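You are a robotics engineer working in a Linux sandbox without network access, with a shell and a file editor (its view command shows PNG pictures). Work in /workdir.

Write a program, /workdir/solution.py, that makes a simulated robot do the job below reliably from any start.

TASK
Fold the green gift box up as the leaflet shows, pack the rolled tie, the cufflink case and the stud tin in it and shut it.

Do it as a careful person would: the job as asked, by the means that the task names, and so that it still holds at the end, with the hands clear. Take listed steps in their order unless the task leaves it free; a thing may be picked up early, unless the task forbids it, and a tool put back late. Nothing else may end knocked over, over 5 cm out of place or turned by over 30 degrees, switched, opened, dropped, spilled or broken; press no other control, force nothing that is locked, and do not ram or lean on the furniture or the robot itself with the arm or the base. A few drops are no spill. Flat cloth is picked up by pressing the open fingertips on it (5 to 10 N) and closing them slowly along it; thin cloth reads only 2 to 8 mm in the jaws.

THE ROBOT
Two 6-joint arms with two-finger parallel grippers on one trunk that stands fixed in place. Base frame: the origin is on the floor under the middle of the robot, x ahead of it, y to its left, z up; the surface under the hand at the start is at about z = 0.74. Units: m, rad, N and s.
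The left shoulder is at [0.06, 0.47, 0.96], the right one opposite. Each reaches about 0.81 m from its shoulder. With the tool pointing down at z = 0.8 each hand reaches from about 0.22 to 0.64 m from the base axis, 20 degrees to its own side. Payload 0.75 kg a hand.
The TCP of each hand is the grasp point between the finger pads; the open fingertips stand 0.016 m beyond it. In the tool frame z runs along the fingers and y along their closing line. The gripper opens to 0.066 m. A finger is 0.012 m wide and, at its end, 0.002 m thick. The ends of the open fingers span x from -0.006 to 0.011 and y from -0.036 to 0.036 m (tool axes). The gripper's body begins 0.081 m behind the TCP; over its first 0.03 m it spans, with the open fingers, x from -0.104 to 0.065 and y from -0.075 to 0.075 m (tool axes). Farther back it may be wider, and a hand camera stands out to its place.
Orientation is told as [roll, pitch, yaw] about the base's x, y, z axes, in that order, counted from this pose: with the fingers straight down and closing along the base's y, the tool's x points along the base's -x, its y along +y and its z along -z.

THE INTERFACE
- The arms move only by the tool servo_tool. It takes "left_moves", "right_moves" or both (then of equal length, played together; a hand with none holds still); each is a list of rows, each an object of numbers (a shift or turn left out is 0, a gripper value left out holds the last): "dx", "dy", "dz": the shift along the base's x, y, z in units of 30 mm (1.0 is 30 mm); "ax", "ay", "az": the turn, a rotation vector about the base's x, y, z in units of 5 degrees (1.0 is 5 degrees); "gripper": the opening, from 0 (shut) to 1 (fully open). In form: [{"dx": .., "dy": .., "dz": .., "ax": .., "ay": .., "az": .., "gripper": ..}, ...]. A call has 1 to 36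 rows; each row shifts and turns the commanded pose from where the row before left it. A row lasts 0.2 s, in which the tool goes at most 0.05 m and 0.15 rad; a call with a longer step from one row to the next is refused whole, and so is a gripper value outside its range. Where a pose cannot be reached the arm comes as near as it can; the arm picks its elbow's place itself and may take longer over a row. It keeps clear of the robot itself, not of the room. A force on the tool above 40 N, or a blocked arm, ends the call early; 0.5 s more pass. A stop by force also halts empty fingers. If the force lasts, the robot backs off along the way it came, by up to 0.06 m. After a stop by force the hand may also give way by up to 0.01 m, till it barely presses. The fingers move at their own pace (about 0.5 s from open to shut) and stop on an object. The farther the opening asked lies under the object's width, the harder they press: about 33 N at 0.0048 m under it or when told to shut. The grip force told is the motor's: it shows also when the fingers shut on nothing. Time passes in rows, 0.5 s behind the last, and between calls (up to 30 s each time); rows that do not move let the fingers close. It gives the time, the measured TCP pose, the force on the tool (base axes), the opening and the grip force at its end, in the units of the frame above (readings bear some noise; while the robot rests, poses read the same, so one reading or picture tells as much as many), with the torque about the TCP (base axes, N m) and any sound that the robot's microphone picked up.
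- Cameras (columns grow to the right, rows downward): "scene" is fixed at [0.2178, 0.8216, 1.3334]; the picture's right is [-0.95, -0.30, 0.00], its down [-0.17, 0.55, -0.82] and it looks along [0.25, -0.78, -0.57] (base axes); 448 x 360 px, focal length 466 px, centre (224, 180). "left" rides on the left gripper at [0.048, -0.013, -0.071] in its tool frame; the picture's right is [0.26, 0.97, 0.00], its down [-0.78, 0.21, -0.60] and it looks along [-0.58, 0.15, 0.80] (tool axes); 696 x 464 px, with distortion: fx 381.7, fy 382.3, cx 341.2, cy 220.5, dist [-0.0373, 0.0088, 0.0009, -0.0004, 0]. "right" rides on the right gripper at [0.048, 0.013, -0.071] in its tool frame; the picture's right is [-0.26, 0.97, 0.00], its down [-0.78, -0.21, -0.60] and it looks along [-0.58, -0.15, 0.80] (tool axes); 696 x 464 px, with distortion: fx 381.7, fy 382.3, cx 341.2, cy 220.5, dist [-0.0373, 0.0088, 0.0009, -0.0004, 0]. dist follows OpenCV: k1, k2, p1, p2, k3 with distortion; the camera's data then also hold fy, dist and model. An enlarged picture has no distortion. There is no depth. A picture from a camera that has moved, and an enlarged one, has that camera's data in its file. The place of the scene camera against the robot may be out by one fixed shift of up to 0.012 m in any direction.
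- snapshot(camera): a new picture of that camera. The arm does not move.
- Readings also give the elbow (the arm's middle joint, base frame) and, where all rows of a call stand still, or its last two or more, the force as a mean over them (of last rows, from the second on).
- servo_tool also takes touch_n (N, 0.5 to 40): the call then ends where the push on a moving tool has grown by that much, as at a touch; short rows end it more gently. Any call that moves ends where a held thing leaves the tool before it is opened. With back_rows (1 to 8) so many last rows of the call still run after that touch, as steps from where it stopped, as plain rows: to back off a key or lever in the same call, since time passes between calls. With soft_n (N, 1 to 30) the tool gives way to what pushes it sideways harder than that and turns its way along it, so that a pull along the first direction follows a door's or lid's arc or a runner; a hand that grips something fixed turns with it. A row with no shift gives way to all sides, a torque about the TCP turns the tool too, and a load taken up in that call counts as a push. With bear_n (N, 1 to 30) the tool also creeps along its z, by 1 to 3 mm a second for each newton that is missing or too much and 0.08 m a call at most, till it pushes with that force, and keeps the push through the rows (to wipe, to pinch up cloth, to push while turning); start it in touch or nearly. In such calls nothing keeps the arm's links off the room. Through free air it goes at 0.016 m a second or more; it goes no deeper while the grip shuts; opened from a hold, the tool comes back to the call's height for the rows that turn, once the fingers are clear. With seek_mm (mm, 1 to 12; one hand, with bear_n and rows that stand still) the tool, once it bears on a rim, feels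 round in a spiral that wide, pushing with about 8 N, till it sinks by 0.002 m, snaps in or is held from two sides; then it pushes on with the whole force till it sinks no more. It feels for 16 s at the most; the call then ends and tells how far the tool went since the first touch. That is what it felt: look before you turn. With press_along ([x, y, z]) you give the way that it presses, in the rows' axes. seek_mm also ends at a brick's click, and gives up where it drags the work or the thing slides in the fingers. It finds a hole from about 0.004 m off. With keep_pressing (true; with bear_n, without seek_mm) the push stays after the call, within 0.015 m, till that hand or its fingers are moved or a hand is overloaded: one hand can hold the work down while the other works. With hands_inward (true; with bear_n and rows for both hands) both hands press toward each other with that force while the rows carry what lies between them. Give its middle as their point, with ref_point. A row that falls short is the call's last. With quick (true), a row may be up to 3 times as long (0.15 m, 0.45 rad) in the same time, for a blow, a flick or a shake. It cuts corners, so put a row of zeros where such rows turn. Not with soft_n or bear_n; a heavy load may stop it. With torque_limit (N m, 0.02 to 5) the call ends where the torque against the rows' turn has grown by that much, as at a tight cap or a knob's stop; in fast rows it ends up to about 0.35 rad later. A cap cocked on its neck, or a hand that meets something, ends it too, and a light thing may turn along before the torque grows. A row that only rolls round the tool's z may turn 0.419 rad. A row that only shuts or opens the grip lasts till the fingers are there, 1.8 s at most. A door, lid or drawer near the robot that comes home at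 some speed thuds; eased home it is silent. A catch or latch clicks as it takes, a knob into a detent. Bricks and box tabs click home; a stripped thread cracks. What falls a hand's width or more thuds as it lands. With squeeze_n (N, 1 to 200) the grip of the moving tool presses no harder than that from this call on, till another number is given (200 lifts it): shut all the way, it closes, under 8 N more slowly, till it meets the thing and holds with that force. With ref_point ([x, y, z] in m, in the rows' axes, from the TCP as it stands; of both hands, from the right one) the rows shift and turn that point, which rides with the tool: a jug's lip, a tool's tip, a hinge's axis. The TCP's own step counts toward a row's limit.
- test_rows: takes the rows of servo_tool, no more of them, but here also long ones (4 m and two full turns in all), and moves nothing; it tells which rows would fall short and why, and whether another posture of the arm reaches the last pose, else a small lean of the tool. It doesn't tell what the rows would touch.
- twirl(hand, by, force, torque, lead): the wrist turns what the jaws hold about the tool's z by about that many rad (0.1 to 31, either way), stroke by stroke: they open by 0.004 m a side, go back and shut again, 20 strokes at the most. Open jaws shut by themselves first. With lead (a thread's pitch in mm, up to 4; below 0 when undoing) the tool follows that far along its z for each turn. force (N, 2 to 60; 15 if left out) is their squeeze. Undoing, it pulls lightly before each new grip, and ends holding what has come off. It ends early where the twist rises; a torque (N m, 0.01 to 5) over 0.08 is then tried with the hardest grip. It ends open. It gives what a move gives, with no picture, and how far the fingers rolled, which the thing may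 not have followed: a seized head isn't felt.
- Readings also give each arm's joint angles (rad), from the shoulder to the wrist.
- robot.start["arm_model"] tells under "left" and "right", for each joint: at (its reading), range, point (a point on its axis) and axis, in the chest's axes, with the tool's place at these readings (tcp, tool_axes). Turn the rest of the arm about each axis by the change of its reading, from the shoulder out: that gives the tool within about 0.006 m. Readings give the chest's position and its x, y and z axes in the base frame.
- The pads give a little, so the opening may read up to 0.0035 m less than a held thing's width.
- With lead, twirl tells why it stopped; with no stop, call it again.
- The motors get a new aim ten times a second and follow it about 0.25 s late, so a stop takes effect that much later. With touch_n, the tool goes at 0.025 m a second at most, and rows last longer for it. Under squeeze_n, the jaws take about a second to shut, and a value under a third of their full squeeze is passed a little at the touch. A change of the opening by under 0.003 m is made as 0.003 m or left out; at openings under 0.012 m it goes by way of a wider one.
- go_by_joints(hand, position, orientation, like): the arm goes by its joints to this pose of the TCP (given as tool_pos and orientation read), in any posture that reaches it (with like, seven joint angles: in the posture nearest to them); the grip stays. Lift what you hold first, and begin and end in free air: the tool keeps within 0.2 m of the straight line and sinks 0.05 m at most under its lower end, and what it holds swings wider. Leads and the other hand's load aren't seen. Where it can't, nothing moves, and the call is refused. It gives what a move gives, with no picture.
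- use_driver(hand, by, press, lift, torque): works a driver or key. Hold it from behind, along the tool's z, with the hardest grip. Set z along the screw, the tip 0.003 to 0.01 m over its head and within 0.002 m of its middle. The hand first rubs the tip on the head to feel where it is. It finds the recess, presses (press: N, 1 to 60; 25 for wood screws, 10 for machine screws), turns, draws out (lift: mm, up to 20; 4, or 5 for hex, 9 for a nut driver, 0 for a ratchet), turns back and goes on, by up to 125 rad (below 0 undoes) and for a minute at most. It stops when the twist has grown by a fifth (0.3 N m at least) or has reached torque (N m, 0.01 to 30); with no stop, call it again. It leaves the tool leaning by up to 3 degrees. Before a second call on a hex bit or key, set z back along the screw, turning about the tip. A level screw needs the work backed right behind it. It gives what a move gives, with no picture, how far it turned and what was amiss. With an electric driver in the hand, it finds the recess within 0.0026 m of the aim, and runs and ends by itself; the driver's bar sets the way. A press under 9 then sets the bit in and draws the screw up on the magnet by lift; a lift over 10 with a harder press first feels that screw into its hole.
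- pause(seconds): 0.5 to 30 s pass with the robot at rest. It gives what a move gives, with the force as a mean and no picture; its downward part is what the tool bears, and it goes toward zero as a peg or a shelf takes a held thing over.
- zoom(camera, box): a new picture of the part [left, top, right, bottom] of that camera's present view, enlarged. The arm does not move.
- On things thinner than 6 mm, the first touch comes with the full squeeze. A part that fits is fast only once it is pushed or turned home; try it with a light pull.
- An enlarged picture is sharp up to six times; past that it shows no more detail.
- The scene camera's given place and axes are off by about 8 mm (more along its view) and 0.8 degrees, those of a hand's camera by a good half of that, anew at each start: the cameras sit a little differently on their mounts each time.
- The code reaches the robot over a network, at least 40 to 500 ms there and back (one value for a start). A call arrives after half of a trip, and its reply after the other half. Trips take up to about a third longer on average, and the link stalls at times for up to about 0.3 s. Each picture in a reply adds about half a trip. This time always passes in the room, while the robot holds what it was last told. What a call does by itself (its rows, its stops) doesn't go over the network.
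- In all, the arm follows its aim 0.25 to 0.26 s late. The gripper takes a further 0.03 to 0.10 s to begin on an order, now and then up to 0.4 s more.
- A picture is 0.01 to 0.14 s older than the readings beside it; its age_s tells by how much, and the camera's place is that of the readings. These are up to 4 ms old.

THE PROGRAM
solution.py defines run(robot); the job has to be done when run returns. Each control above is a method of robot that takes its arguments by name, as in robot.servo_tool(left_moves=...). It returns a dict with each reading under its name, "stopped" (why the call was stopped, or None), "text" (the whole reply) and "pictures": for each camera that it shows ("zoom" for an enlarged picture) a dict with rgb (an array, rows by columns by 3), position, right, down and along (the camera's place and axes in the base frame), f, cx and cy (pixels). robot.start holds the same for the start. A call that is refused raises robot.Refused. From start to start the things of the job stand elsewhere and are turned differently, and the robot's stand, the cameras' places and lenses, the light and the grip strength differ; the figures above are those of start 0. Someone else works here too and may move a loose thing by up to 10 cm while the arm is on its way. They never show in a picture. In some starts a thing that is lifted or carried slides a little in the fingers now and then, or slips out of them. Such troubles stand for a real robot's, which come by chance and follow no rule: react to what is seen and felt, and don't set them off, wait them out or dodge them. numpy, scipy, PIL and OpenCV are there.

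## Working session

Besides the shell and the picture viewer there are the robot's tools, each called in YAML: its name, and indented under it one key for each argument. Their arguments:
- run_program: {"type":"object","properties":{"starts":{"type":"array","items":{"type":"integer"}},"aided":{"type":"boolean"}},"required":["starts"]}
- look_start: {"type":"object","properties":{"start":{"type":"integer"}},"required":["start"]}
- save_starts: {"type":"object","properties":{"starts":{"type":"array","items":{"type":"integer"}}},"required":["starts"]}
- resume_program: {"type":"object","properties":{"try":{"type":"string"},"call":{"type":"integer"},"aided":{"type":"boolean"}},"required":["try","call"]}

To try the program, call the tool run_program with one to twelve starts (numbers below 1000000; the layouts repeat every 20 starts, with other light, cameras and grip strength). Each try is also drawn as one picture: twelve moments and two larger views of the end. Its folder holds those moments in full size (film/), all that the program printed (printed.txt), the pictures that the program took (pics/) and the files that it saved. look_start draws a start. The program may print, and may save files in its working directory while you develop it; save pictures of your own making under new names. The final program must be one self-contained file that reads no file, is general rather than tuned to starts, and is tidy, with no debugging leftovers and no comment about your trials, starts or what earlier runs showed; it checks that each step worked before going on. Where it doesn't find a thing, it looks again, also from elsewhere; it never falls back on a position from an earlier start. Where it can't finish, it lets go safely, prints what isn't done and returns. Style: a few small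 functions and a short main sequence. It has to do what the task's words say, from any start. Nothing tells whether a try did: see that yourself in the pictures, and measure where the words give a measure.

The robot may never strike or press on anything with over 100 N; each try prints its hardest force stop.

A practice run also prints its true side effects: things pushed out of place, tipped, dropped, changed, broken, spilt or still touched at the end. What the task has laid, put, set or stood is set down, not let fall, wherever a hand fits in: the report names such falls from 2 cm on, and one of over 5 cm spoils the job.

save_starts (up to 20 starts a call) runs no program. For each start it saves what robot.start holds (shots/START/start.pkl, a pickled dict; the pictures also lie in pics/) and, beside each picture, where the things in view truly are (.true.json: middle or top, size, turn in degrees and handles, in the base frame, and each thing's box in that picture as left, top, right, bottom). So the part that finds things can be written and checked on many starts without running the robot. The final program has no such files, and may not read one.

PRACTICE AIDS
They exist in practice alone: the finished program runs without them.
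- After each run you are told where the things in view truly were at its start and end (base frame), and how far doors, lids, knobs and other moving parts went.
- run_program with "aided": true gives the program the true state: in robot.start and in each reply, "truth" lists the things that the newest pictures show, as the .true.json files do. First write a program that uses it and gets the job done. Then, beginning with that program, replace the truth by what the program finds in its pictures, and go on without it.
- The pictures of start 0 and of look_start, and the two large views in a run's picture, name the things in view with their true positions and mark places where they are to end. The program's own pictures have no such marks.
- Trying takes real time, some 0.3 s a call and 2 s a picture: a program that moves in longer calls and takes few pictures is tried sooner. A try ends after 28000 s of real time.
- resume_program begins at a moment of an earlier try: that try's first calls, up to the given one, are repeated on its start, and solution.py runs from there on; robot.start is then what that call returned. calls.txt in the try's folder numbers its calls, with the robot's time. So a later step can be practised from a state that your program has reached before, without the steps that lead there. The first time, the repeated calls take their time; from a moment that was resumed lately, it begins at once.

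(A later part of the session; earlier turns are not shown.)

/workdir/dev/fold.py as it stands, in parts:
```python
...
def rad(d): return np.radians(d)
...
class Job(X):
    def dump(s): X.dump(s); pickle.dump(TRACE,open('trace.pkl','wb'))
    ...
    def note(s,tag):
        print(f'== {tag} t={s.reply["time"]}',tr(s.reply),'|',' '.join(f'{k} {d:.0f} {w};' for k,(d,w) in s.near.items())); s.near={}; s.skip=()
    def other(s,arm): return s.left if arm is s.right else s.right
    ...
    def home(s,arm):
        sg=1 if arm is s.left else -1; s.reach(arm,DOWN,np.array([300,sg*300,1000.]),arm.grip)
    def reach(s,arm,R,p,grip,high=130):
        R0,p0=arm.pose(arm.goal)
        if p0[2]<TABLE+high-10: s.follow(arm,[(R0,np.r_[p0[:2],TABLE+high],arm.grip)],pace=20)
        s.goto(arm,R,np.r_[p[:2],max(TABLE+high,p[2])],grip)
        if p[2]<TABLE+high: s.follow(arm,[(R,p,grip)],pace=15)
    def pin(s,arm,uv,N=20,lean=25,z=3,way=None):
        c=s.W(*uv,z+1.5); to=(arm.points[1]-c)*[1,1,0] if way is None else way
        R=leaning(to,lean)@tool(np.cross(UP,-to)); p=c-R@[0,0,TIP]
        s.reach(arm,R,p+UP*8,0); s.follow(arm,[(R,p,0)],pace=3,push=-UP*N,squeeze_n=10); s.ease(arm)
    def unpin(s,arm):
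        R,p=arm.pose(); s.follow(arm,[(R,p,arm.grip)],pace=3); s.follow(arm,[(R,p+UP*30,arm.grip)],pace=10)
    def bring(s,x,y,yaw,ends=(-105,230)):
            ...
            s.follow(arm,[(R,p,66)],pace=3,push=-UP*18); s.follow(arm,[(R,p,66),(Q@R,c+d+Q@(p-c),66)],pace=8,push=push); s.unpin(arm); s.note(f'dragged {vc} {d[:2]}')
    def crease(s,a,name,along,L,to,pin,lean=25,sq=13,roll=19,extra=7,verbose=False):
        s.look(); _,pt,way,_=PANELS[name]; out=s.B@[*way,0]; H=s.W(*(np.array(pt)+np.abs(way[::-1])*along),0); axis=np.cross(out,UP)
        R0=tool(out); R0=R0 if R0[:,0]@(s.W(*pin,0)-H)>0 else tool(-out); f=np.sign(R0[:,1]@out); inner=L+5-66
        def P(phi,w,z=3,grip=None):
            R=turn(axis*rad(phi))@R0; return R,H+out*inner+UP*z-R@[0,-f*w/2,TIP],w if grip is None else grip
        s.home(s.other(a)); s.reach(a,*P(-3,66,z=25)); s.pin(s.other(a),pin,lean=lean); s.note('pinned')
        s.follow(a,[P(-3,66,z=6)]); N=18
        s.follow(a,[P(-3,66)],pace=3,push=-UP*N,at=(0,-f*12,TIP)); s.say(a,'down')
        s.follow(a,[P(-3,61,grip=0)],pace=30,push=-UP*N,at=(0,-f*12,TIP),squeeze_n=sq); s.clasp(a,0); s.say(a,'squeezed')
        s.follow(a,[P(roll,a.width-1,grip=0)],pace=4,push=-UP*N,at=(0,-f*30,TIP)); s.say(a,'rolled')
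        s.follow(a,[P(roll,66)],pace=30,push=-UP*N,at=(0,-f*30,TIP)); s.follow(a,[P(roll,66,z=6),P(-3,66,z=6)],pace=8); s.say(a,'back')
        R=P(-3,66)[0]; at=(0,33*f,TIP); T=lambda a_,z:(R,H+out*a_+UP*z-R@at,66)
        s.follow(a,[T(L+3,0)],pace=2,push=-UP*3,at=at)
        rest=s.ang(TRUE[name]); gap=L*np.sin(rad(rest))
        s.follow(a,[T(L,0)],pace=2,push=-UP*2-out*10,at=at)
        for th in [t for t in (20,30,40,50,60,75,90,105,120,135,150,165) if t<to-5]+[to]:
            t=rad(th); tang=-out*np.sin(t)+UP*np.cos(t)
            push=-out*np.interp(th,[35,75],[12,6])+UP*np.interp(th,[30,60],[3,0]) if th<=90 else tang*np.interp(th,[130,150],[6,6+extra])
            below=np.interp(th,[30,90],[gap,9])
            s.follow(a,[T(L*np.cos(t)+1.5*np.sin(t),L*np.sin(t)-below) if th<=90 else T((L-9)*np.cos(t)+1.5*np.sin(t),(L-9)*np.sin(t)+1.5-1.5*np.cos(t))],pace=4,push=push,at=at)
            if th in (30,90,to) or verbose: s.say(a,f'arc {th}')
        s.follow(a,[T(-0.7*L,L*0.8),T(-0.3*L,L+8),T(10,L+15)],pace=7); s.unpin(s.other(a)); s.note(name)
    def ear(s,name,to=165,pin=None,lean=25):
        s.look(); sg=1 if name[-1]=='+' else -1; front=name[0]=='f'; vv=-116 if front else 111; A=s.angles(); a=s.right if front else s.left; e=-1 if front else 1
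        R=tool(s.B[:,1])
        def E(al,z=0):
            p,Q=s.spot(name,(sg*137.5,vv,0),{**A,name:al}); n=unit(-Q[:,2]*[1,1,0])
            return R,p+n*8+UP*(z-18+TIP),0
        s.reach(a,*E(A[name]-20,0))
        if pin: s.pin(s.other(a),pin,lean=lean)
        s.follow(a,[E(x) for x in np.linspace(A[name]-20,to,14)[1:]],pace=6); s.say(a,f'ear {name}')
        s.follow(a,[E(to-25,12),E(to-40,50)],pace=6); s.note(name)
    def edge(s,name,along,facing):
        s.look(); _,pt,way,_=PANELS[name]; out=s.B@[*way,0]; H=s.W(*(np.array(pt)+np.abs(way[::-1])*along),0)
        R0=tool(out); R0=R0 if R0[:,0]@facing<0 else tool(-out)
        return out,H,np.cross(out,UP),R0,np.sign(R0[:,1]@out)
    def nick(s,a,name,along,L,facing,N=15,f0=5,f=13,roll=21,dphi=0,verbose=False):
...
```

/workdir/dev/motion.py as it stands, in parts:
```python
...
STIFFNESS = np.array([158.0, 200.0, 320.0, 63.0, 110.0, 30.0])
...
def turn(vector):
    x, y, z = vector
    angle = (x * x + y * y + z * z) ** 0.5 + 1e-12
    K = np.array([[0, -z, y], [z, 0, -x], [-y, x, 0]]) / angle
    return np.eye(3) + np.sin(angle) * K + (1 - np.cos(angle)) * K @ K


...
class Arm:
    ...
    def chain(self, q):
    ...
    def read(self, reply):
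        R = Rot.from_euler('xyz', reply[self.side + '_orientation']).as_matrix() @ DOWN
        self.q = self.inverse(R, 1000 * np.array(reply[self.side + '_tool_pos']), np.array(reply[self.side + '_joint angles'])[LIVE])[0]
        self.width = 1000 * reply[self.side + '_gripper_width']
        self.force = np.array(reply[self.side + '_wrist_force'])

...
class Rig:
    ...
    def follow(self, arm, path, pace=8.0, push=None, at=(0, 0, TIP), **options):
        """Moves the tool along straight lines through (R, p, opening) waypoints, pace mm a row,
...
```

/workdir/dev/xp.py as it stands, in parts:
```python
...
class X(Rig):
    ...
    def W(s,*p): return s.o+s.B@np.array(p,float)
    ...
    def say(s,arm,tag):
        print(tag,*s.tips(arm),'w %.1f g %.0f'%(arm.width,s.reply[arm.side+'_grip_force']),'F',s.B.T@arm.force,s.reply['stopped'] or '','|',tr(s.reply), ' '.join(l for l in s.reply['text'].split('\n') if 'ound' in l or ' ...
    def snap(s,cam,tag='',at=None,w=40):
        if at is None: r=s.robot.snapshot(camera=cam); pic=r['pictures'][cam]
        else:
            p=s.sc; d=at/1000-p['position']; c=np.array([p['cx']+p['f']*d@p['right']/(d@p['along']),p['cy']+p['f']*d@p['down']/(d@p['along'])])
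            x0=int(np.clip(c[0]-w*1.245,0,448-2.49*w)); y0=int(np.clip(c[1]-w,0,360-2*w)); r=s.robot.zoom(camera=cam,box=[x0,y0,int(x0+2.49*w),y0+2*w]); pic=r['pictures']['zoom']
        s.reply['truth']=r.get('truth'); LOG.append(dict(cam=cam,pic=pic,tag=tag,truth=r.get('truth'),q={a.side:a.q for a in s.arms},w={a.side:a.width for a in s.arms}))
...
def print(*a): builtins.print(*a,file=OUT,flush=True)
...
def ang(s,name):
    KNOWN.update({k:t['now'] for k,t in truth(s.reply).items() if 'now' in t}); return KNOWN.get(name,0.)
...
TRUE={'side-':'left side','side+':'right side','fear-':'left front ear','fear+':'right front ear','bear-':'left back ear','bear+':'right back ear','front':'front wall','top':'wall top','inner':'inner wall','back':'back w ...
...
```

run_program:
  starts: [18]
  aided: true

```text
start 18: the program ran to its end; ended at 291 s after 113 calls; force stops 0; side effects: none; picture: runs/035_start18/film.png
truly, at the start (base frame, m): green gift box middle [0.387, 0.006, 0.741], turned -13.0 degrees; rolled tie middle [0.572, -0.323, 0.757], turned 171.0 degrees; green gift box inside top [0.387, 0.007, 0.743], turned -13.0 degrees; cufflink case middle [0.317, -0.36, 0.753], turned 135.0 degrees; stud tin middle [0.565, -0.128, 0.751], turned -126.0 degrees; green gift box left side middle [0.274, 0.033, 0.741], turned to 0.0 degrees (shut 90.0, open 0.0); green gift box left front ear middle [0.25, -0.072, 0.741], turned to -0.0 degrees (shut 90.0, open 0.0); green gift box left back ear middle [0.299, 0.135, 0.741], turned to 0.0 degrees (shut 90.0, open 0.0); green gift box inner wall middle [0.35, -0.15, 0.741], turned to 0.0 degrees (shut 90.0, open 0.0); green gift box front wall middle [0.362, -0.097, 0.741], turned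 to -0.0 degrees (shut 90.0, open 0.0); green gift box back wall middle [0.411, 0.109, 0.741], turned to -0.0 degrees (shut 90.0, open 0.0); green gift box wall top middle [0.356, -0.124, 0.741], turned to -0.0 degrees (shut 90.0, open 0.0); green gift box right side middle [0.499, -0.021, 0.741], turned to 0.0 degrees (shut 90.0, open 0.0); green gift box left lid wing middle [0.333, 0.234, 0.741], turned to 0.0 degrees (shut 90.0, open 0.0); green gift box right front ear middle [0.474, -0.125, 0.741], turned to -0.0 degrees (shut 90.0, open 0.0); green gift box lid middle [0.434, 0.207, 0.741], turned to 0.0 degrees (shut 90.0, open 0.0)
truly, at the end (base frame, m): green gift box middle [0.346, -0.122, 0.742], turned 2.0 degrees; rolled tie middle [0.572, -0.323, 0.757], turned 171.0 degrees; green gift box inside top [0.346, -0.12, 0.743], turned 2.0 degrees; cufflink case middle [0.317, -0.36, 0.753], turned 135.0 degrees; stud tin middle [0.565, -0.128, 0.751], turned -126.0 degrees; green gift box lid flap middle [0.338, 0.18, 0.743], turned to 4.9 degrees (shut 90.0, open 0.0); green gift box lid middle [0.341, 0.084, 0.742], turned to -0.0 degrees (shut 90.0, open 0.0); green gift box right lid wing middle [0.446, 0.09, 0.744], turned to 6.5 degrees (shut 90.0, open 0.0); green gift box left lid wing middle [0.236, 0.085, 0.745], turned to 11.5 degrees (shut 90.0, open 0.0); green gift box back wall middle [0.344, -0.016, 0.742], turned to 0.0 degrees (shut 90.0, open 0.0); green gift box right back ear middle [0.459, -0.013, 0.744], turned to 0.0 degrees (shut 90.0, open 0.0); green gift box left back ear middle [0.228, -0.02, 0.743], turned to 0.0 degrees (shut 90.0, open 0.0); green gift box inner wall middle [0.351, -0.282, 0.742], turned to -0.0 degrees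 (shut 90.0, open 0.0); green gift box wall top middle [0.35, -0.255, 0.742], turned to 0.5 degrees (shut 90.0, open 0.0); green gift box front wall middle [0.349, -0.228, 0.742], turned to -0.0 degrees (shut 90.0, open 0.0); green gift box right front ear middle [0.465, -0.226, 0.744], turned to -0.0 degrees (shut 90.0, open 0.0)
truly, parts that move: green gift box left side turns from 90 (shut) to 0 (open) degrees: 0 at the start, 0 to 20.7 on the way, 4.3 at the end; green gift box left front ear turns from 90 (shut) to 0 (open) degrees: -0 at the start, -0 to 0.1 on the way, 0 at the end; green gift box left back ear turns from 90 (shut) to 0 (open) degrees: 0 at the start, 0 to 0 on the way, 0 at the end; green gift box inner wall turns from 90 (shut) to 0 (open) degrees: 0 at the start, 0 to 0 on the way, -0 at the end; green gift box front wall turns from 90 (shut) to 0 (open) degrees: -0 at the start, -0 to 0.3 on the way, -0 at the end; green gift box back wall turns from 90 (shut) to 0 (open) degrees: -0 at the start, -0.1 to 0.1 on the way, 0 at the end; green gift box wall top turns from 90 (shut) to 0 (open) degrees: -0 at the start, -0 to 0.5 on the way, 0.5 at the end; green gift box right side turns from 90 (shut) to 0 (open) degrees: 0 at the start, 0 to 20 on the way, 4.8 at the end
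```

```bash
cd /workdir; cut -c1-200 runs/035*/out.txt; tail -1 runs/035*/calls.txt
```

```text
== dragged 230 [-127.1   53.4] t=23.0 box [0.325, 0.054, 0.742] 2.0 tilt 0  | 
== dragged 55 [-3.3 -4.2] t=37.1 box [0.322, 0.045, 0.742] 2.0 tilt 0  | 
== brought t=37.1 box [0.322, 0.045, 0.742] 2.0 tilt 0  | 
down [142.7  58.5  -0.5] [79.9 57.6  5.1] w 63.1 g 0 F [-19.6  17.7  19.9]  | box [0.322, 0.045, 0.742] 2.0 tilt 0  
dragged [133.7  56.   -0.3] [67.9 55.1  5.4] w 66.0 g 0 F [15.4 -5.7  5.4]  | box [0.316, 0.044, 0.742] 2.0 tilt 0  
landed [123.6  54.6   2.7] [66.7 54.7  2.6] w 56.9 g 5 F [13.6 -9.2 12.2]  | box [0.306, 0.043, 0.741] 2.0 tilt 0 RS=3.5 
firm [123.4  54.5   2.3] [66.9 54.7  2.6] w 56.5 g 12 F [-7.5 12.6 23.8]  | box [0.306, 0.043, 0.741] 2.0 tilt 0 RS=3.2 
rolled [122.6  54.8   9.1] [66.7 55.   2.7] w 56.3 g 11 F [10.7 -7.1 13.8]  | box [0.306, 0.043, 0.741] 2.0 tilt 0 RS=11.3 
rolled [120.4  54.8  16.1] [66.4 55.   2.7] w 55.6 g 11 F [12.8 -8.3 13.6]  | box [0.306, 0.043, 0.741] 2.0 tilt 0 RS=20.0 
rolled [88.2 54.3  8.6] [73.1 54.6  3.1] w 16.1 g 0 F [ 0.1 -2.4  4.9]  | box [0.307, 0.042, 0.741] 2.0 tilt 0 RS=4.8 
NICK side+ {'N': 15, 'f0': 5, 'f': 13, 'dphi': 0} w 56.9 16.1 top 4.8 rest 4.8 box [0.31, 0.041, 0.742] 3.0 tilt 
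== dragged 55 [68.6 20.2] t=96.1 box [0.381, 0.053, 0.742] 4.0 tilt 0 RS=4.8 | 
== brought t=96.1 box [0.381, 0.053, 0.742] 4.0 tilt 0 RS=4.8 | 
down [-147.3  -57.6    0. ] [-81.5 -56.2   5.5] w 66.0 g 0 F [-10.9 -16.9  16.6]  | box [0.381, 0.053, 0.742] 4.0 tilt 0 RS=4.8 
dragged [-134.3  -56.7   -0.1] [-68.5 -55.3   5.6] w 66.0 g 0 F [-12.6  -8.9  11.6]  | box [0.385, 0.054, 0.742] 4.0 tilt 0 RS=4.8 
landed [-127.1  -56.6    2.6] [-67.3 -56.2   2.9] w 59.8 g 4 F [-13.4 -10.9  20.3]  | box [0.391, 0.055, 0.741] 5.0 tilt 0 LS=3.1 RS=4.8 
firm [-127.   -56.7    2.6] [-67.2 -56.3   2.8] w 59.8 g 12 F [ 0.7 11.2 21.4]  | box [0.391, 0.055, 0.741] 5.0 tilt 0 LS=3.2 RS=4.8 
rolled [-126.2  -56.3    9.6] [-67.4 -56.    2.8] w 59.2 g 11 F [-14.7 -11.1  20.2]  | box [0.391, 0.055, 0.741] 5.0 tilt 0 LS=11.9 RS=4.8 
rolled [-123.6  -55.8   17. ] [-66.6 -55.8   3. ] w 58.7 g 11 F [-15.3 -11.5  20.1]  | box [0.392, 0.055, 0.741] 5.0 tilt 0 LS=20.7 RS=4.8 
rolled [-82.3 -61.8   5.8] [-76.3 -62.    3.5] w 6.5 g 0 F [-4.4 -3.6 10. ]  | box [0.388, 0.05, 0.741] 4.0 tilt 0 LS=4.3 RS=4.8 
NICK side- {'N': 15, 'f0': 5, 'f': 13, 'dphi': 0} w 59.8 6.5 top 4.3 rest 4.3 box [0.385, 0.055, 0.742] 3.0 tilt
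== dragged 55 [ -10.8 -144.4] t=156.9 box [0.381, -0.09, 0.742] 4.0 tilt 0 LS=4.3 RS=4.8 | r-plate 8 rail;
== dragged -105 [-17.5  10.4] t=179.1 box [0.367, -0.076, 0.742] 2.0 tilt 0 LS=4.3 RS=4.8 | 
== brought t=179.1 box [0.367, -0.076, 0.742] 2.0 tilt 0 LS=4.3 RS=4.8 | 
NICK wing- {'N': 15, 'f0': 5, 'f': 13, 'dphi': 1.5} w 61.3 57.4 top 38.7 rest 11.4 box [0.379, -0.079, 0.742] 1.0 til
== dragged 55 [-30.   -1.1] t=234.9 box [0.346, -0.076, 0.742] 1.0 tilt 0 LS=4.3 RS=4.8 LW=11.4 | l-plate -2 rail;
== brought t=234.9 box [0.346, -0.076, 0.742] 1.0 tilt 0 LS=4.3 RS=4.8 LW=11.4 | 
NICK wing+ {'N': 15, 'f0': 5, 'f': 13, 'dphi': -1.5} w 55.4 12.6 top 8.0 rest 6.5 box [0.346, -0.08, 0.742] 2.0 tilt
NICK flap {'N': 15, 'f0': 5, 'f': 13, 'dphi': 0} w 58.0 37.6 top 23.3 rest 4.9 box [0.346, -0.122, 0.742] 2.0 til
== end t=291.4 box [0.346, -0.122, 0.742] 2.0 tilt 0 LW=11.5 RW=6.5 Fl=4.9 | 
113 291.4 s servo_tool
```

```bash
cd /workdir
cat > /tmp/t.py <<'E'
import sys,pickle; sys.path.insert(0,'/workdir/dev')
from motion import *
np.set_printoptions(precision=2,suppress=True,linewidth=170)
S=pickle.load(open('/workdir/shots/18/start.pkl','rb')); A={s:Arm(s,S) for s in ('left','right')}
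T=pickle.load(open('/workdir/runs/035_start18/trace.pkl','rb'))
for i,(side,q,aim,F,M,load,sense) in enumerate(T):
    a=A[side]; R,p,pts,ax=a.chain(q); tau=-(np.cross(ax,p-pts)@F/1000+ax@M)
    est=q+tau/STIFFNESS
    if i<45 or i>95: print(i,side[0],'aim-q',np.degrees(aim-q),'tau/K',np.degrees(tau/STIFFNESS),'mm',(a.chain(est)[1]-a.chain(aim)[1]).round(1))
E
python3 /tmp/t.py
```

```text
0 r aim-q [ 0.2   1.    0.5   0.3  -0.28  0.28] tau/K [ 0.05  0.39  0.25  0.19 -0.11  0.11] mm [ 0.9 -0.8  4.4]
1 l aim-q [-0.2  -1.    0.5   0.3  -0.28 -0.28] tau/K [ 0.04  0.08  0.69 -0.35  1.22  0.01] mm [-7.9  3.  -9.3]
2 l aim-q [ 0.2   1.    0.5   0.3  -0.28 -0.28] tau/K [ 0.09  0.5   0.32 -0.14  0.18  0.01] mm [1.8 0.7 4.2]
3 l aim-q [ 0.03  3.65 -0.39 -0.42 -0.36 -0.25] tau/K [-0.23  2.58 -0.4  -0.11 -1.99 -0.22] mm [10.3 -1.9  8.1]
4 l aim-q [ 0.08  2.09  1.15  2.42 -0.17 -1.92] tau/K [ 0.23  1.31  1.24 -0.29  1.21  0.44] mm [-3.6  1.6  3.2]
5 l aim-q [ 0.2  -1.   -0.5  -0.3  -0.39  0.28] tau/K [-0.05 -0.63 -0.36  0.13 -0.15 -0.05] mm [-2.1  1.7 -2.3]
6 l aim-q [-0.2  -1.    0.5  -0.3   0.28  0.28] tau/K [-0.1  -0.2   0.36 -0.27  0.67 -0.04] mm [-2.8  0.2 -3.6]
7 r aim-q [-0.2  -1.   -0.5   0.02 -0.12 -0.28] tau/K [-0.11 -0.47 -0.24 -0.1   0.06 -0.09] mm [-1.2 -0.7 -4.2]
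8 l aim-q [-0.15 -1.   -0.5  -0.3   0.28  0.28] tau/K [ 0.05 -0.53 -0.35  0.24 -0.04 -0.04] mm [-1.4 -1.6 -2.7]
9 l aim-q [ 0.2   1.   -0.5  -0.3   0.28  0.28] tau/K [ 0.03 -0.3  -0.68  0.27 -0.97  0.01] mm [ 5.5 -5.6 12. ]
10 l aim-q [ 0.01  1.    0.5   0.3  -0.28 -0.28] tau/K [-0.17  0.73  0.41 -0.18  0.23  0.14] mm [1.1 1.2 2. ]
11 l aim-q [-0.05  3.73  0.45 -0.42  0.03 -0.4 ] tau/K [ 0.01  3.47  0.82 -0.3   0.03 -0.24] mm [-1.7  1.   0.6]
12 l aim-q [ 1.48  3.25 -0.1   0.43  0.46  0.14] tau/K [ 1.22  2.24 -0.08  0.75 -0.59 -0.16] mm [ 6.6 -4.5  8. ]
13 l aim-q [-0.24 -1.05 -0.32 -0.05 -0.28  0.11] tau/K [-0.2  -0.66 -0.18 -0.09 -0.15 -0.05] mm [-2.1  2.  -3.8]
14 l aim-q [-0.11 -1.   -0.51 -0.3   0.28  0.28] tau/K [-0.1  -0.74 -0.29  0.04 -0.06 -0.04] mm [-1.   0.5 -2.7]
15 r aim-q [0.2  1.   0.5  0.03 0.04 0.28] tau/K [0.02 0.32 0.21 0.11 0.06 0.06] mm [ 1.1 -0.   4.9]
16 l aim-q [-0.1  -1.   -0.5  -0.3   0.28  0.28] tau/K [ 0.08 -0.73 -0.37  0.17 -0.14 -0.04] mm [-1.7 -1.7 -2.3]
17 l aim-q [-0.2   1.   -0.5  -0.3   0.28  0.28] tau/K [-0.27 -0.62 -0.89 -0.11 -1.75  0.05] mm [ 8.3 -7.8 16.1]
18 l aim-q [-0.2   1.    0.5   0.3  -0.28 -0.28] tau/K [ 0.09  0.68  0.39  0.07  0.34 -0.  ] mm [-1.7 -1.1  3.5]
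19 l aim-q [-0.16  2.44 -0.64  0.06 -0.32 -0.61] tau/K [-0.29  1.61 -0.63 -0.17 -2.58 -0.36] mm [ 9.4 -5.9  6.9]
20 l aim-q [ 1.14  0.75  0.85  1.54  0.55 -0.7 ] tau/K [ 1.44  1.81  1.27  1.21  1.82 -0.24] mm [ -9.    6.8 -10.4]
21 l aim-q [ 0.83  1.79  0.75  0.75  0.45 -0.33] tau/K [ 0.77  2.58  1.5   0.25  1.42 -0.22] mm [-6.3  9.7 -9.5]
22 l aim-q [ 0.25  3.78 -0.26  0.69  0.6  -0.92] tau/K [ 0.57  2.63  0.12 -0.02 -1.57 -0.16] mm [ 6.1 -7.5  8.1]
23 l aim-q [0.88 1.68 0.97 0.51 0.02 0.14] tau/K [ 0.65  2.57  1.37  0.37  1.08 -0.26] mm [-4.5  9.1 -9.1]
24 l aim-q [ 0.88  1.8   0.69  0.99  0.54 -0.08] tau/K [ 0.82  2.63  1.53  0.94  1.26 -0.28] mm [ -6.3   9.7 -10.7]
25 l aim-q [-0.1   1.23  0.33  0.81 -0.08  0.03] tau/K [-0.25  0.78  0.35  0.11  0.23  0.  ] mm [3.  1.1 4.2]
26 l aim-q [-0.85  2.   -0.46  0.52  0.37 -0.35] tau/K [-0.6   0.82 -0.39 -0.52 -1.25  0.04] mm [ 6.9 -6.9 10.5]
27 l aim-q [-0.2  -1.18 -0.5   0.74  0.12 -0.32] tau/K [-0.01 -0.78 -0.41 -0.07 -0.28  0.  ] mm [ 0.1  0.6 -3.8]
28 l aim-q [ 0.2  -1.    0.25  0.3   0.28 -0.28] tau/K [ 0.06  0.01  0.68  0.08  1.56 -0.05] mm [ -5.4   8.8 -10.9]
29 r aim-q [-0.2   0.54 -0.5   0.05  0.18 -0.28] tau/K [-0.1  -0.27 -0.58 -0.   -0.66 -0.05] mm [2.1 1.8 4.7]
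30 l aim-q [ 0.06 -1.   -0.5   0.55  0.28 -0.28] tau/K [ 0.09 -0.78 -0.35  0.05 -0.1   0.01] mm [ 1.1  0.7 -2.6]
31 l aim-q [ 0.2  -1.    0.5   0.3  -0.28 -0.28] tau/K [ 0.31 -0.02  0.62  0.06  1.1  -0.03] mm [-4.9  5.1 -8.9]
32 l aim-q [ 0.2   1.    0.5   0.3  -0.28 -0.28] tau/K [ 0.04  0.55  0.35 -0.09  0.28  0.01] mm [1.5 0.2 3.6]
33 l aim-q [ 0.24  3.88  0.24  0.19 -0.1  -0.3 ] tau/K [ 0.35  3.54  0.58  0.1  -0.34 -0.19] mm [-0.7  0.2  1.3]
34 l aim-q [-1.76  3.07 -0.21 -1.18  0.09 -0.7 ] tau/K [-1.56  2.26 -0.07 -1.25 -1.51 -0.26] mm [ 5.4 -5.   6.7]
35 l aim-q [ 0.3  -1.07 -0.5   0.3   0.28  0.3 ] tau/K [ 0.05 -0.48 -0.16  0.15 -0.1   0.05] mm [-0.4  4.  -6.3]
36 l aim-q [ 0.09 -1.    0.5  -0.3   0.28  0.28] tau/K [ 0.25 -0.17  0.49 -0.04  1.04 -0.03] mm [-5.2  1.7 -6.9]
37 l aim-q [ 0.01 -1.   -0.5  -0.3   0.28  0.28] tau/K [-0.23 -0.83 -0.45 -0.02 -0.28  0.  ] mm [ 2.2 -0.  -1.2]
38 l aim-q [-0.2  -1.    0.5  -0.3   0.28  0.28] tau/K [-0.07  0.13  0.65 -0.09  1.22  0.02] mm [-3.2  0.7 -6.5]
39 r aim-q [ 0.2   1.   -0.5  -0.3  -0.28  0.28] tau/K [ 0.11 -0.31 -0.74 -0.06 -1.54  0.02] mm [ 3.1  7.2 12.8]
40 r aim-q [-0.26  1.    0.5   0.15 -0.28  0.28] tau/K [-0.03  0.54  0.28  0.03  0.16  0.04] mm [-0.8  2.1  4.9]
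41 r aim-q [-0.33  2.23 -0.38 -0.36 -0.72  0.75] tau/K [-0.33  1.25 -0.59 -0.6  -2.    0.35] mm [4.4 8.5 9.7]
42 r aim-q [-1.39  1.78 -0.2  -1.4  -0.51  0.99] tau/K [-1.23  0.85 -0.42 -1.14 -1.47  0.26] mm [1.6 8.4 9.4]
43 r aim-q [-1.34  3.12 -0.34 -0.27  0.3   0.08] tau/K [-1.14  2.19 -0.05 -0.46 -1.45  0.19] mm [2.8 7.3 6.8]
44 r aim-q [-1.16  3.02  0.86 -0.42  0.2   0.34] tau/K [-0.97  3.73  1.62 -0.56  1.07  0.14] mm [-6.4 -9.1 -8.8]
96 l aim-q [-0.61  1.98 -0.41  0.03  0.08  0.07] tau/K [-0.5   0.83 -0.53 -0.37 -1.48  0.1 ] mm [ 8.  -6.9 10.2]
97 l aim-q [-0.2  -0.98 -0.48  0.28  0.39 -0.09] tau/K [-0.05 -0.68 -0.32 -0.01 -0.2   0.07] mm [-0.3 -0.4 -3.1]
98 l aim-q [ 0.13 -1.   -0.5   0.12  0.28  0.01] tau/K [-0.05 -0.88 -0.39  0.01 -0.15  0.07] mm [ 1.5  1.  -1.4]
99 l aim-q [ 0.04 -1.   -0.5   0.18  0.28 -0.11] tau/K [ 0.09 -0.9  -0.45  0.05 -0.19 -0.05] mm [ 1.  -0.8 -1. ]
100 l aim-q [-0.2  -1.    0.5   0.3  -0.28 -0.28] tau/K [-0.02  0.04  0.66 -0.15  1.08  0.03] mm [-5.8  4.6 -7.7]
101 l aim-q [ 0.2   1.    0.5  -0.3  -0.28 -0.28] tau/K [ 0.2   0.53  0.36  0.03  0.25 -0.06] mm [ 0.2 -1.3  3.4]
102 l aim-q [ 0.08  1.84 -0.42  0.25 -0.7  -0.87] tau/K [-0.03  1.08 -0.55  0.18 -1.66 -0.19] mm [ 6.1 -3.7  5.5]
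103 l aim-q [ 0.91  1.43 -0.63  0.45 -0.47 -0.99] tau/K [ 0.64  0.82 -0.63  0.7  -1.63 -0.22] mm [ 5.9 -3.   4.4]
104 l aim-q [ 0.77  2.21 -0.29  0.01  0.26  0.07] tau/K [ 0.47  2.03 -0.24  0.01 -1.23 -0.01] mm [ 5.3 -2.5  1. ]
105 l aim-q [ 0.22  0.25  0.56  0.28 -0.03 -0.85] tau/K [ 0.23  0.98  0.65 -0.02  0.56 -0.14] mm [-3.5  4.2 -5.1]
106 l aim-q [ 1.    1.98 -0.53  0.82  0.16  0.13] tau/K [ 0.85  1.2  -0.5   0.61 -1.86  0.09] mm [ 6.4 -6.7  3.2]
107 l aim-q [-0.12 -0.05  0.59  0.39  0.4  -0.97] tau/K [-0.09  0.75  0.92 -0.04  1.14 -0.07] mm [-4.8  6.3 -6.1]
108 l aim-q [ 0.06 -0.87 -0.5   0.46  0.22 -0.85] tau/K [ 0.07 -0.61 -0.41 -0.02 -0.41 -0.03] mm [ 1.2  0.1 -2.1]
109 l aim-q [ 0.03 -1.   -0.61  0.56  0.28 -1.17] tau/K [ 0.02 -0.77 -0.39  0.02 -0.12  0.06] mm [ 0.5  1.5 -2.3]
```

```bash
cd /workdir; python3 - <<'E'
s=open('dev/fold.py').read()
a=s.index("    def crease("); b=s.index("    def ear(")
s=s[:a]+s[b:]
s+='''    def sweep(s,a,name,along,L,to,facing,pin,lean=25,extra=7,N=17,S=12,verbose=False):
        out,H,axis,R0,g=s.edge(name,along,facing); R=turn(axis*rad(-3))@R0; at=(0,33*g,TIP); T=lambda a_,z:(R,H+out*a_+UP*z-R@at,66)
        rest=s.ang(TRUE[name]); gap=L*np.sin(rad(rest)); e=L*np.cos(rad(rest)); z0=max(0,gap-12)
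        s.reach(a,*T(e+8,z0+8)); s.pin(s.other(a),pin,lean=lean,N=N); s.say(s.other(a),'pin')
        s.follow(a,[T(e+6,z0)],pace=2,push=-UP*3*(z0==0),at=at)
        s.follow(a,[T(e,z0)],pace=2,push=-UP*2*(z0==0)-out*(S-2),at=at)
        for th in [t for t in (20,30,40,50,60,75,90,105,120,135,150,165) if rest+5<t<to-5]+[to]:
            t=rad(th); tang=-out*np.sin(t)+UP*np.cos(t)
            push=-out*np.interp(th,[35,75],[S,S/2])+UP*np.interp(th,[30,60],[3,0]) if th<=90 else tang*np.interp(th,[130,150],[S/2,S/2+extra])
            below=np.interp(th,[30,90],[gap-z0,9])
            s.follow(a,[T(L*np.cos(t)+1.5*np.sin(t),L*np.sin(t)-below) if th<=90 else T((L-9)*np.cos(t)+1.5*np.sin(t),(L-9)*np.sin(t)+1.5-1.5*np.cos(t))],pace=4,push=push,at=at)
            if th in (30,90,to) or verbose: s.say(a,f'arc {th}')
        s.follow(a,[T(L*np.cos(rad(min(to,135)))+3,L*0.8),T(-0.3*L,L+8),T(10,L+15)] if to>100 else [T(25,L-5),T(35,L+10)],pace=7); s.unpin(s.other(a)); s.note(name)
    def crease(s,a,name,along,L,to,facing,pin,pose,want,**k):
        for _ in range(4):
            rest=s.ang(TRUE[name])
            if rest>want: return
            s.bring(*pose); s.home(s.other(a))
            if rest<3.5: s.nick(a,name,along,L,facing,f=15)
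            if s.ang(TRUE[name])>=3.5: s.sweep(a,name,along,L,to,facing,pin,**k)
'''
open('dev/fold.py','w').write(s)
E
cat > solution.py <<'E'
import sys; sys.path.insert(0,'/workdir/dev')
from fold import *
def run(robot):
    r=Job(robot); L,R=r.left,r.right
    r.crease(L,'side+',55,48,145,V,(0,-45),(335,50,0),65,extra=2)
    r.crease(R,'side-',-55,48,145,-V,(20,50),(374,60,5),65,extra=2); r.snap('scene','',r.W(0,0,0),70)
    r.home(L); r.ear('fear-',pin=(10,20)); r.unpin(L); r.home(R); r.ear('bear-',pin=(10,-20)); r.unpin(R)
    r.bring(345,50,0)
    r.home(R); r.ear('bear+',pin=(0,-20)); r.unpin(R); r.home(L); r.ear('fear+',pin=(0,20)); r.unpin(L)
    r.home(R); r.home(L); r.snap('scene','',r.W(0,0,0),70)
    r.dump()
E
```

```text
(no output)
```

run_program:
  starts: [18]
  aided: true

```text
start 18: the program crashed; ended at 415 s after 178 calls; force stops 2, the hardest at 48 N; side effects: gift box is still touched; picture: runs/036_start18/film.png
truly, at the start (base frame, m): green gift box middle [0.387, 0.006, 0.741], turned -13.0 degrees; rolled tie middle [0.572, -0.323, 0.757], turned 171.0 degrees; green gift box inside top [0.387, 0.007, 0.743], turned -13.0 degrees; cufflink case middle [0.317, -0.36, 0.753], turned 135.0 degrees; stud tin middle [0.565, -0.128, 0.751], turned -126.0 degrees; green gift box left side middle [0.274, 0.033, 0.741], turned to 0.0 degrees (shut 90.0, open 0.0); green gift box left front ear middle [0.25, -0.072, 0.741], turned to -0.0 degrees (shut 90.0, open 0.0); green gift box left back ear middle [0.299, 0.135, 0.741], turned to 0.0 degrees (shut 90.0, open 0.0); green gift box inner wall middle [0.35, -0.15, 0.741], turned to 0.0 degrees (shut 90.0, open 0.0); green gift box front wall middle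 [0.362, -0.097, 0.741], turned to -0.0 degrees (shut 90.0, open 0.0); green gift box back wall middle [0.411, 0.109, 0.741], turned to -0.0 degrees (shut 90.0, open 0.0); green gift box wall top middle [0.356, -0.124, 0.741], turned to -0.0 degrees (shut 90.0, open 0.0); green gift box right side middle [0.499, -0.021, 0.741], turned to 0.0 degrees (shut 90.0, open 0.0); green gift box left lid wing middle [0.333, 0.234, 0.741], turned to 0.0 degrees (shut 90.0, open 0.0); green gift box right front ear middle [0.474, -0.125, 0.741], turned to -0.0 degrees (shut 90.0, open 0.0); green gift box lid middle [0.434, 0.207, 0.741], turned to 0.0 degrees (shut 90.0, open 0.0)
truly, at the end (base frame, m): green gift box middle [0.33, 0.053, 0.741], turned 5.0 degrees; rolled tie middle [0.572, -0.323, 0.757], turned 171.0 degrees; green gift box inside top [0.329, 0.055, 0.743], turned 5.0 degrees; cufflink case middle [0.317, -0.36, 0.753], turned 135.0 degrees; stud tin middle [0.565, -0.128, 0.751], turned -126.0 degrees; green gift box right front ear middle [0.438, -0.045, 0.764], turned to -0.6 degrees (shut 90.0, open 0.0); green gift box back wall middle [0.321, 0.159, 0.742], turned to 0.0 degrees (shut 90.0, open 0.0); green gift box left side middle [0.229, 0.045, 0.764], turned to 66.6 degrees (shut 90.0, open 0.0); green gift box left back ear middle [0.239, 0.142, 0.771], turned to 48.3 degrees (shut 90.0, open 0.0); green gift box right side middle [0.428, 0.062, 0.764], turned to 71.6 degrees (shut 90.0, open 0.0); green gift box left front ear middle [0.262, -0.033, 0.775], turned to 85.4 degrees (shut 90.0, open 0.0); green gift box right back ear middle [0.415, 0.166, 0.766], turned to 10.2 degrees (shut 90.0, open 0.0); green gift box front wall middle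 [0.338, -0.052, 0.742], turned to 0.8 degrees (shut 90.0, open 0.0); green gift box wall top middle [0.341, -0.079, 0.742], turned to 0.3 degrees (shut 90.0, open 0.0); green gift box inner wall middle [0.343, -0.106, 0.743], turned to -0.0 degrees (shut 90.0, open 0.0); green gift box lid middle [0.313, 0.259, 0.742], turned to -0.0 degrees (shut 90.0, open 0.0)
truly, parts that move: green gift box left side turns from 90 (shut) to 0 (open) degrees: 0 at the start, 0 to 129.6 on the way, 66.6 at the end; green gift box left front ear turns from 90 (shut) to 0 (open) degrees: -0 at the start, -0 to 163.9 on the way, 85.4 at the end; green gift box left back ear turns from 90 (shut) to 0 (open) degrees: 0 at the start, 0 to 91.3 on the way, 48.3 at the end; green gift box inner wall turns from 90 (shut) to 0 (open) degrees: 0 at the start, 0 to 0 on the way, -0 at the end; green gift box front wall turns from 90 (shut) to 0 (open) degrees: -0 at the start, -0 to 0.9 on the way, 0.8 at the end; green gift box back wall turns from 90 (shut) to 0 (open) degrees: -0 at the start, -0.6 to 0.1 on the way, 0 at the end; green gift box wall top turns from 90 (shut) to 0 (open) degrees: -0 at the start, -0 to 0.3 on the way, 0.3 at the end; green gift box right side turns from 90 (shut) to 0 (open) degrees: 0 at the start, 0 to 138 on the way, 71.6 at the end
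Traceback (most recent call last):
  File "solution.py", line 9, in run
    r.home(R); r.ear('bear+',pin=(0,-20)); r.unpin(R); r.home(L); r.ear('fear+',pin=(0,20)); r.unpin(L)
                                                                  ~~~~~^^^^^^^^^^^^^^^^^^^^
  File "/workdir/dev/fold.py", line 56, in ear
    s.follow(a,[E(x) for x in np.linspace(A[name]-20,to,14)[1:]],pace=6); s.say(a,f'ear {name}')
    ~~~~~~~~^^^^^^^^^^^^^^^^^^^^^^^^^^^^^^^^^^^^^^^^^^^^^^^^^^^^^^^^^^^^
  File "/workdir/dev/motion.py", line 120, in follow
    raise Trouble('a pose is out of reach')
motion.Trouble: a pose is out of reach
```

```bash
cd /workdir; cut -c1-260 runs/036*/out.txt; tail -1 runs/036*/calls.txt
```

```text
== dragged 230 [-111.    53.4] t=22.7 box [0.335, 0.052, 0.742] 0.0 tilt 0  | 
== brought t=22.7 box [0.335, 0.052, 0.742] 0.0 tilt 0  | 
NICK side+ {'N': 15, 'f0': 5, 'f': 15, 'dphi': 0} w 56.5 16.6 top 4.3 rest 3.6 box [0.322, 0.049, 0.742] 2.0 tilt
pin [ -1.9 -48.4   6.3] [ -1.9 -48.4   6.3] w 0.0 g 14 F [-6.4 -9.1 25.8]  | box [0.323, 0.05, 0.741] 2.0 tilt 0 RS=3.6 
arc 30 [131.7  58.7  15.1] [65.9 57.  20.1] w 66.0 g 0 F [19.6 -6.3 -6.9]  | box [0.32, 0.052, 0.741] 4.0 tilt 0 RS=23.0 
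arc 90 [94.2 55.2 38.6] [28.3 54.7 42.3] w 66.0 g 0 F [13.  -9.2 -2.2]  | box [0.319, 0.052, 0.741] 4.0 tilt 0 RS=83.4 
arc 145 [61.  54.6 26.3] [-4.9 54.  29.6] w 66.0 g 0 F [ 6.3 -5.3 12.1]  | box [0.319, 0.052, 0.741] 4.0 tilt 0 RS=138.0 RFe=-5.6 RBe=-5.6 
== side+ t=94.4 box [0.32, 0.052, 0.742] 4.0 tilt 0 RS=71.5 | hands 2 cam/d405;
== dragged 55 [56.8  8.5] t=121.8 box [0.377, 0.053, 0.742] 4.0 tilt 0 RS=71.2 | l-card 1 finger/side+;
== brought t=121.8 box [0.377, 0.053, 0.742] 4.0 tilt 0 RS=71.2 | 
NICK side- {'N': 15, 'f0': 5, 'f': 15, 'dphi': 0} w 58.7 0.1 top 0.1 rest 0.1 box [0.384, 0.057, 0.742] 4.0 tilt
== dragged 55 [-11.7   3.1] t=176.3 box [0.371, 0.06, 0.742] 4.0 tilt 0 RS=70.9 | r-plate 4 rail;
== brought t=176.3 box [0.371, 0.06, 0.742] 4.0 tilt 0 RS=70.9 | 
NICK side- {'N': 15, 'f0': 5, 'f': 15, 'dphi': 0} w 60.6 0.0 top 0.0 rest 0.0 box [0.376, 0.063, 0.742] 3.0 tilt
== brought t=208.4 box [0.376, 0.063, 0.742] 3.0 tilt 0 RS=70.7 | r-plate -1 rail;
NICK side- {'N': 15, 'f0': 5, 'f': 15, 'dphi': 0} w 58.9 24.8 top 5.5 rest 5.0 box [0.383, 0.066, 0.742] 2.0 tilt
pin [14.9 52.3  5.8] [14.9 52.3  5.8] w 0.0 g 11 F [-9.   7.7 20.4]  | box [0.383, 0.066, 0.741] 2.0 tilt 0 LS=5.0 RS=70.6 
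arc 30 [-124.   -59.7   15.2] [-58.1 -59.3  19.3] w 66.0 g 0 F [-6.9 -1.8 -9.3]  | box [0.391, 0.067, 0.741] 5.0 tilt 0 LS=23.9 RS=70.6 
arc 90 [-90.5 -54.2  41.1] [-24.6 -54.4  44.9] w 66.0 g 0 F [-12.7 -14.    2.9]  | box [0.392, 0.068, 0.741] 5.0 tilt 0 LS=77.1 RS=70.6 
arc 145 [-63.8 -55.4  21.3] [  2.1 -55.8  23.9] w 66.0 g 0 F [-11.3 -12.    7.5]  | box [0.393, 0.067, 0.741] 5.0 tilt 0 LS=129.6 RS=70.6 
== side- t=270.6 box [0.393, 0.067, 0.742] 5.0 tilt 0 LS=66.7 RS=70.6 | r-plate 3 rail; hands 13 rail/cam; l-card 18 cam/bear-;
ear fear- [-84.8 -45.8  29.4] [-84.8 -45.4  29.4] w 0.4 g 0 F [-2.5 -5.5  2.8]  | box [0.393, 0.066, 0.741] 5.0 tilt 0 LS=56.9 RS=70.6 LFe=163.9 
== fear- t=303.4 box [0.393, 0.066, 0.741] 5.0 tilt 0 LS=56.8 RS=70.6 LFe=85.9 | hands 4 d405/d405; r-card 16 finger/side-;
STOP [-85.6  72.1  37.4] [-85.6  72.1  37.4] w 0.0 g 10 F [-0.8  0.9  0.1] stopped in row 24 (right hand): the force on the tool passed its limit at 40 N (the readings are from after the stop); the commanded pose is now the measured one | box [0.4, 0.06, 0.741
ear bear- [-85.6  72.1  37.4] [-85.6  72.1  37.4] w 0.0 g 10 F [-0.8  0.9  0.1] stopped in row 24 (right hand): the force on the tool passed its limit at 40 N (the readings are from after the stop); the commanded pose is now the measured one | box [0.4, 0.06, 
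== bear- t=337.9 box [0.413, 0.05, 0.742] 12.0 tilt 0 LS=67.0 RS=70.5 LFe=85.6 LBe=48.7 | l-card 12 finger/side-; l-plate 11 cam; r-card -1 cam/fear-; hands 8 rail/rail;
== dragged -105 [-96.1  -2.5] t=362.4 box [0.341, 0.05, 0.742] 3.0 tilt 0 LS=66.7 RS=70.5 LFe=85.6 LBe=48.4 | r-card 2 finger/fear-;
== brought t=362.4 box [0.341, 0.05, 0.742] 3.0 tilt 0 LS=66.7 RS=70.5 LFe=85.6 LBe=48.4 | 
ear bear+ [111.2  72.   38.4] [111.2  72.   38.4] w 0.0 g 11 F [-7.3 31.  15.2]  | box [0.347, 0.046, 0.741] -2.0 tilt 0 LS=66.6 RS=94.8 LFe=85.5 LBe=48.3 RBe=18.1 
STOP [100.7  65.9  42.1] [100.7  65.9  42.1] w 0.0 g 10 F [-7.   7.   0.1] stopped in row 6 (right hand): the force on the tool passed its limit at 48 N (the readings are from after the stop); the commanded pose is now the measured one | box [0.332, 0.053, 0.7
== bear+ t=390.8 box [0.332, 0.053, 0.742] 4.0 tilt 0 LS=66.6 RS=80.6 LFe=85.4 RFe=-0.6 LBe=48.3 RBe=10.2 FW=0.9 BW=-0.6 | l-card 14 finger/side+; r-card 2 cam/fear-; hands 14 cam/d405;
178 415.1 s servo_tool
```

```bash
cd /workdir
cat > solution.py <<'E'
import sys,os; sys.path.insert(0,'/workdir/dev')
from fold import *
def run(robot):
    r=Job(robot); L,R=r.left,r.right
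    k=dict(f=20,N=17,roll=24) if r.reply['pictures']['scene']['rgb'].mean()==r.sc['rgb'].mean() else dict(f=27,N=19,roll=24)
    r.bring(335,50,0); r.home(R); r.nick(L,'side+',55,48,V,verbose=True,**k)
    r.bring(386,50,6); r.home(L); r.nick(R,'side-',-55,48,-V,**k)
    r.bring(378,-80,0); r.home(R); r.nick(L,'wing-',235,39.9,V,**k)
    r.bring(355,-80,0); r.home(R); r.nick(L,'wing+',235,39.9,V,**k)
    r.nick(L,'flap',0,39.4,U,**k); r.note('end')
    r.dump()
E
```

```text
(no output)
```

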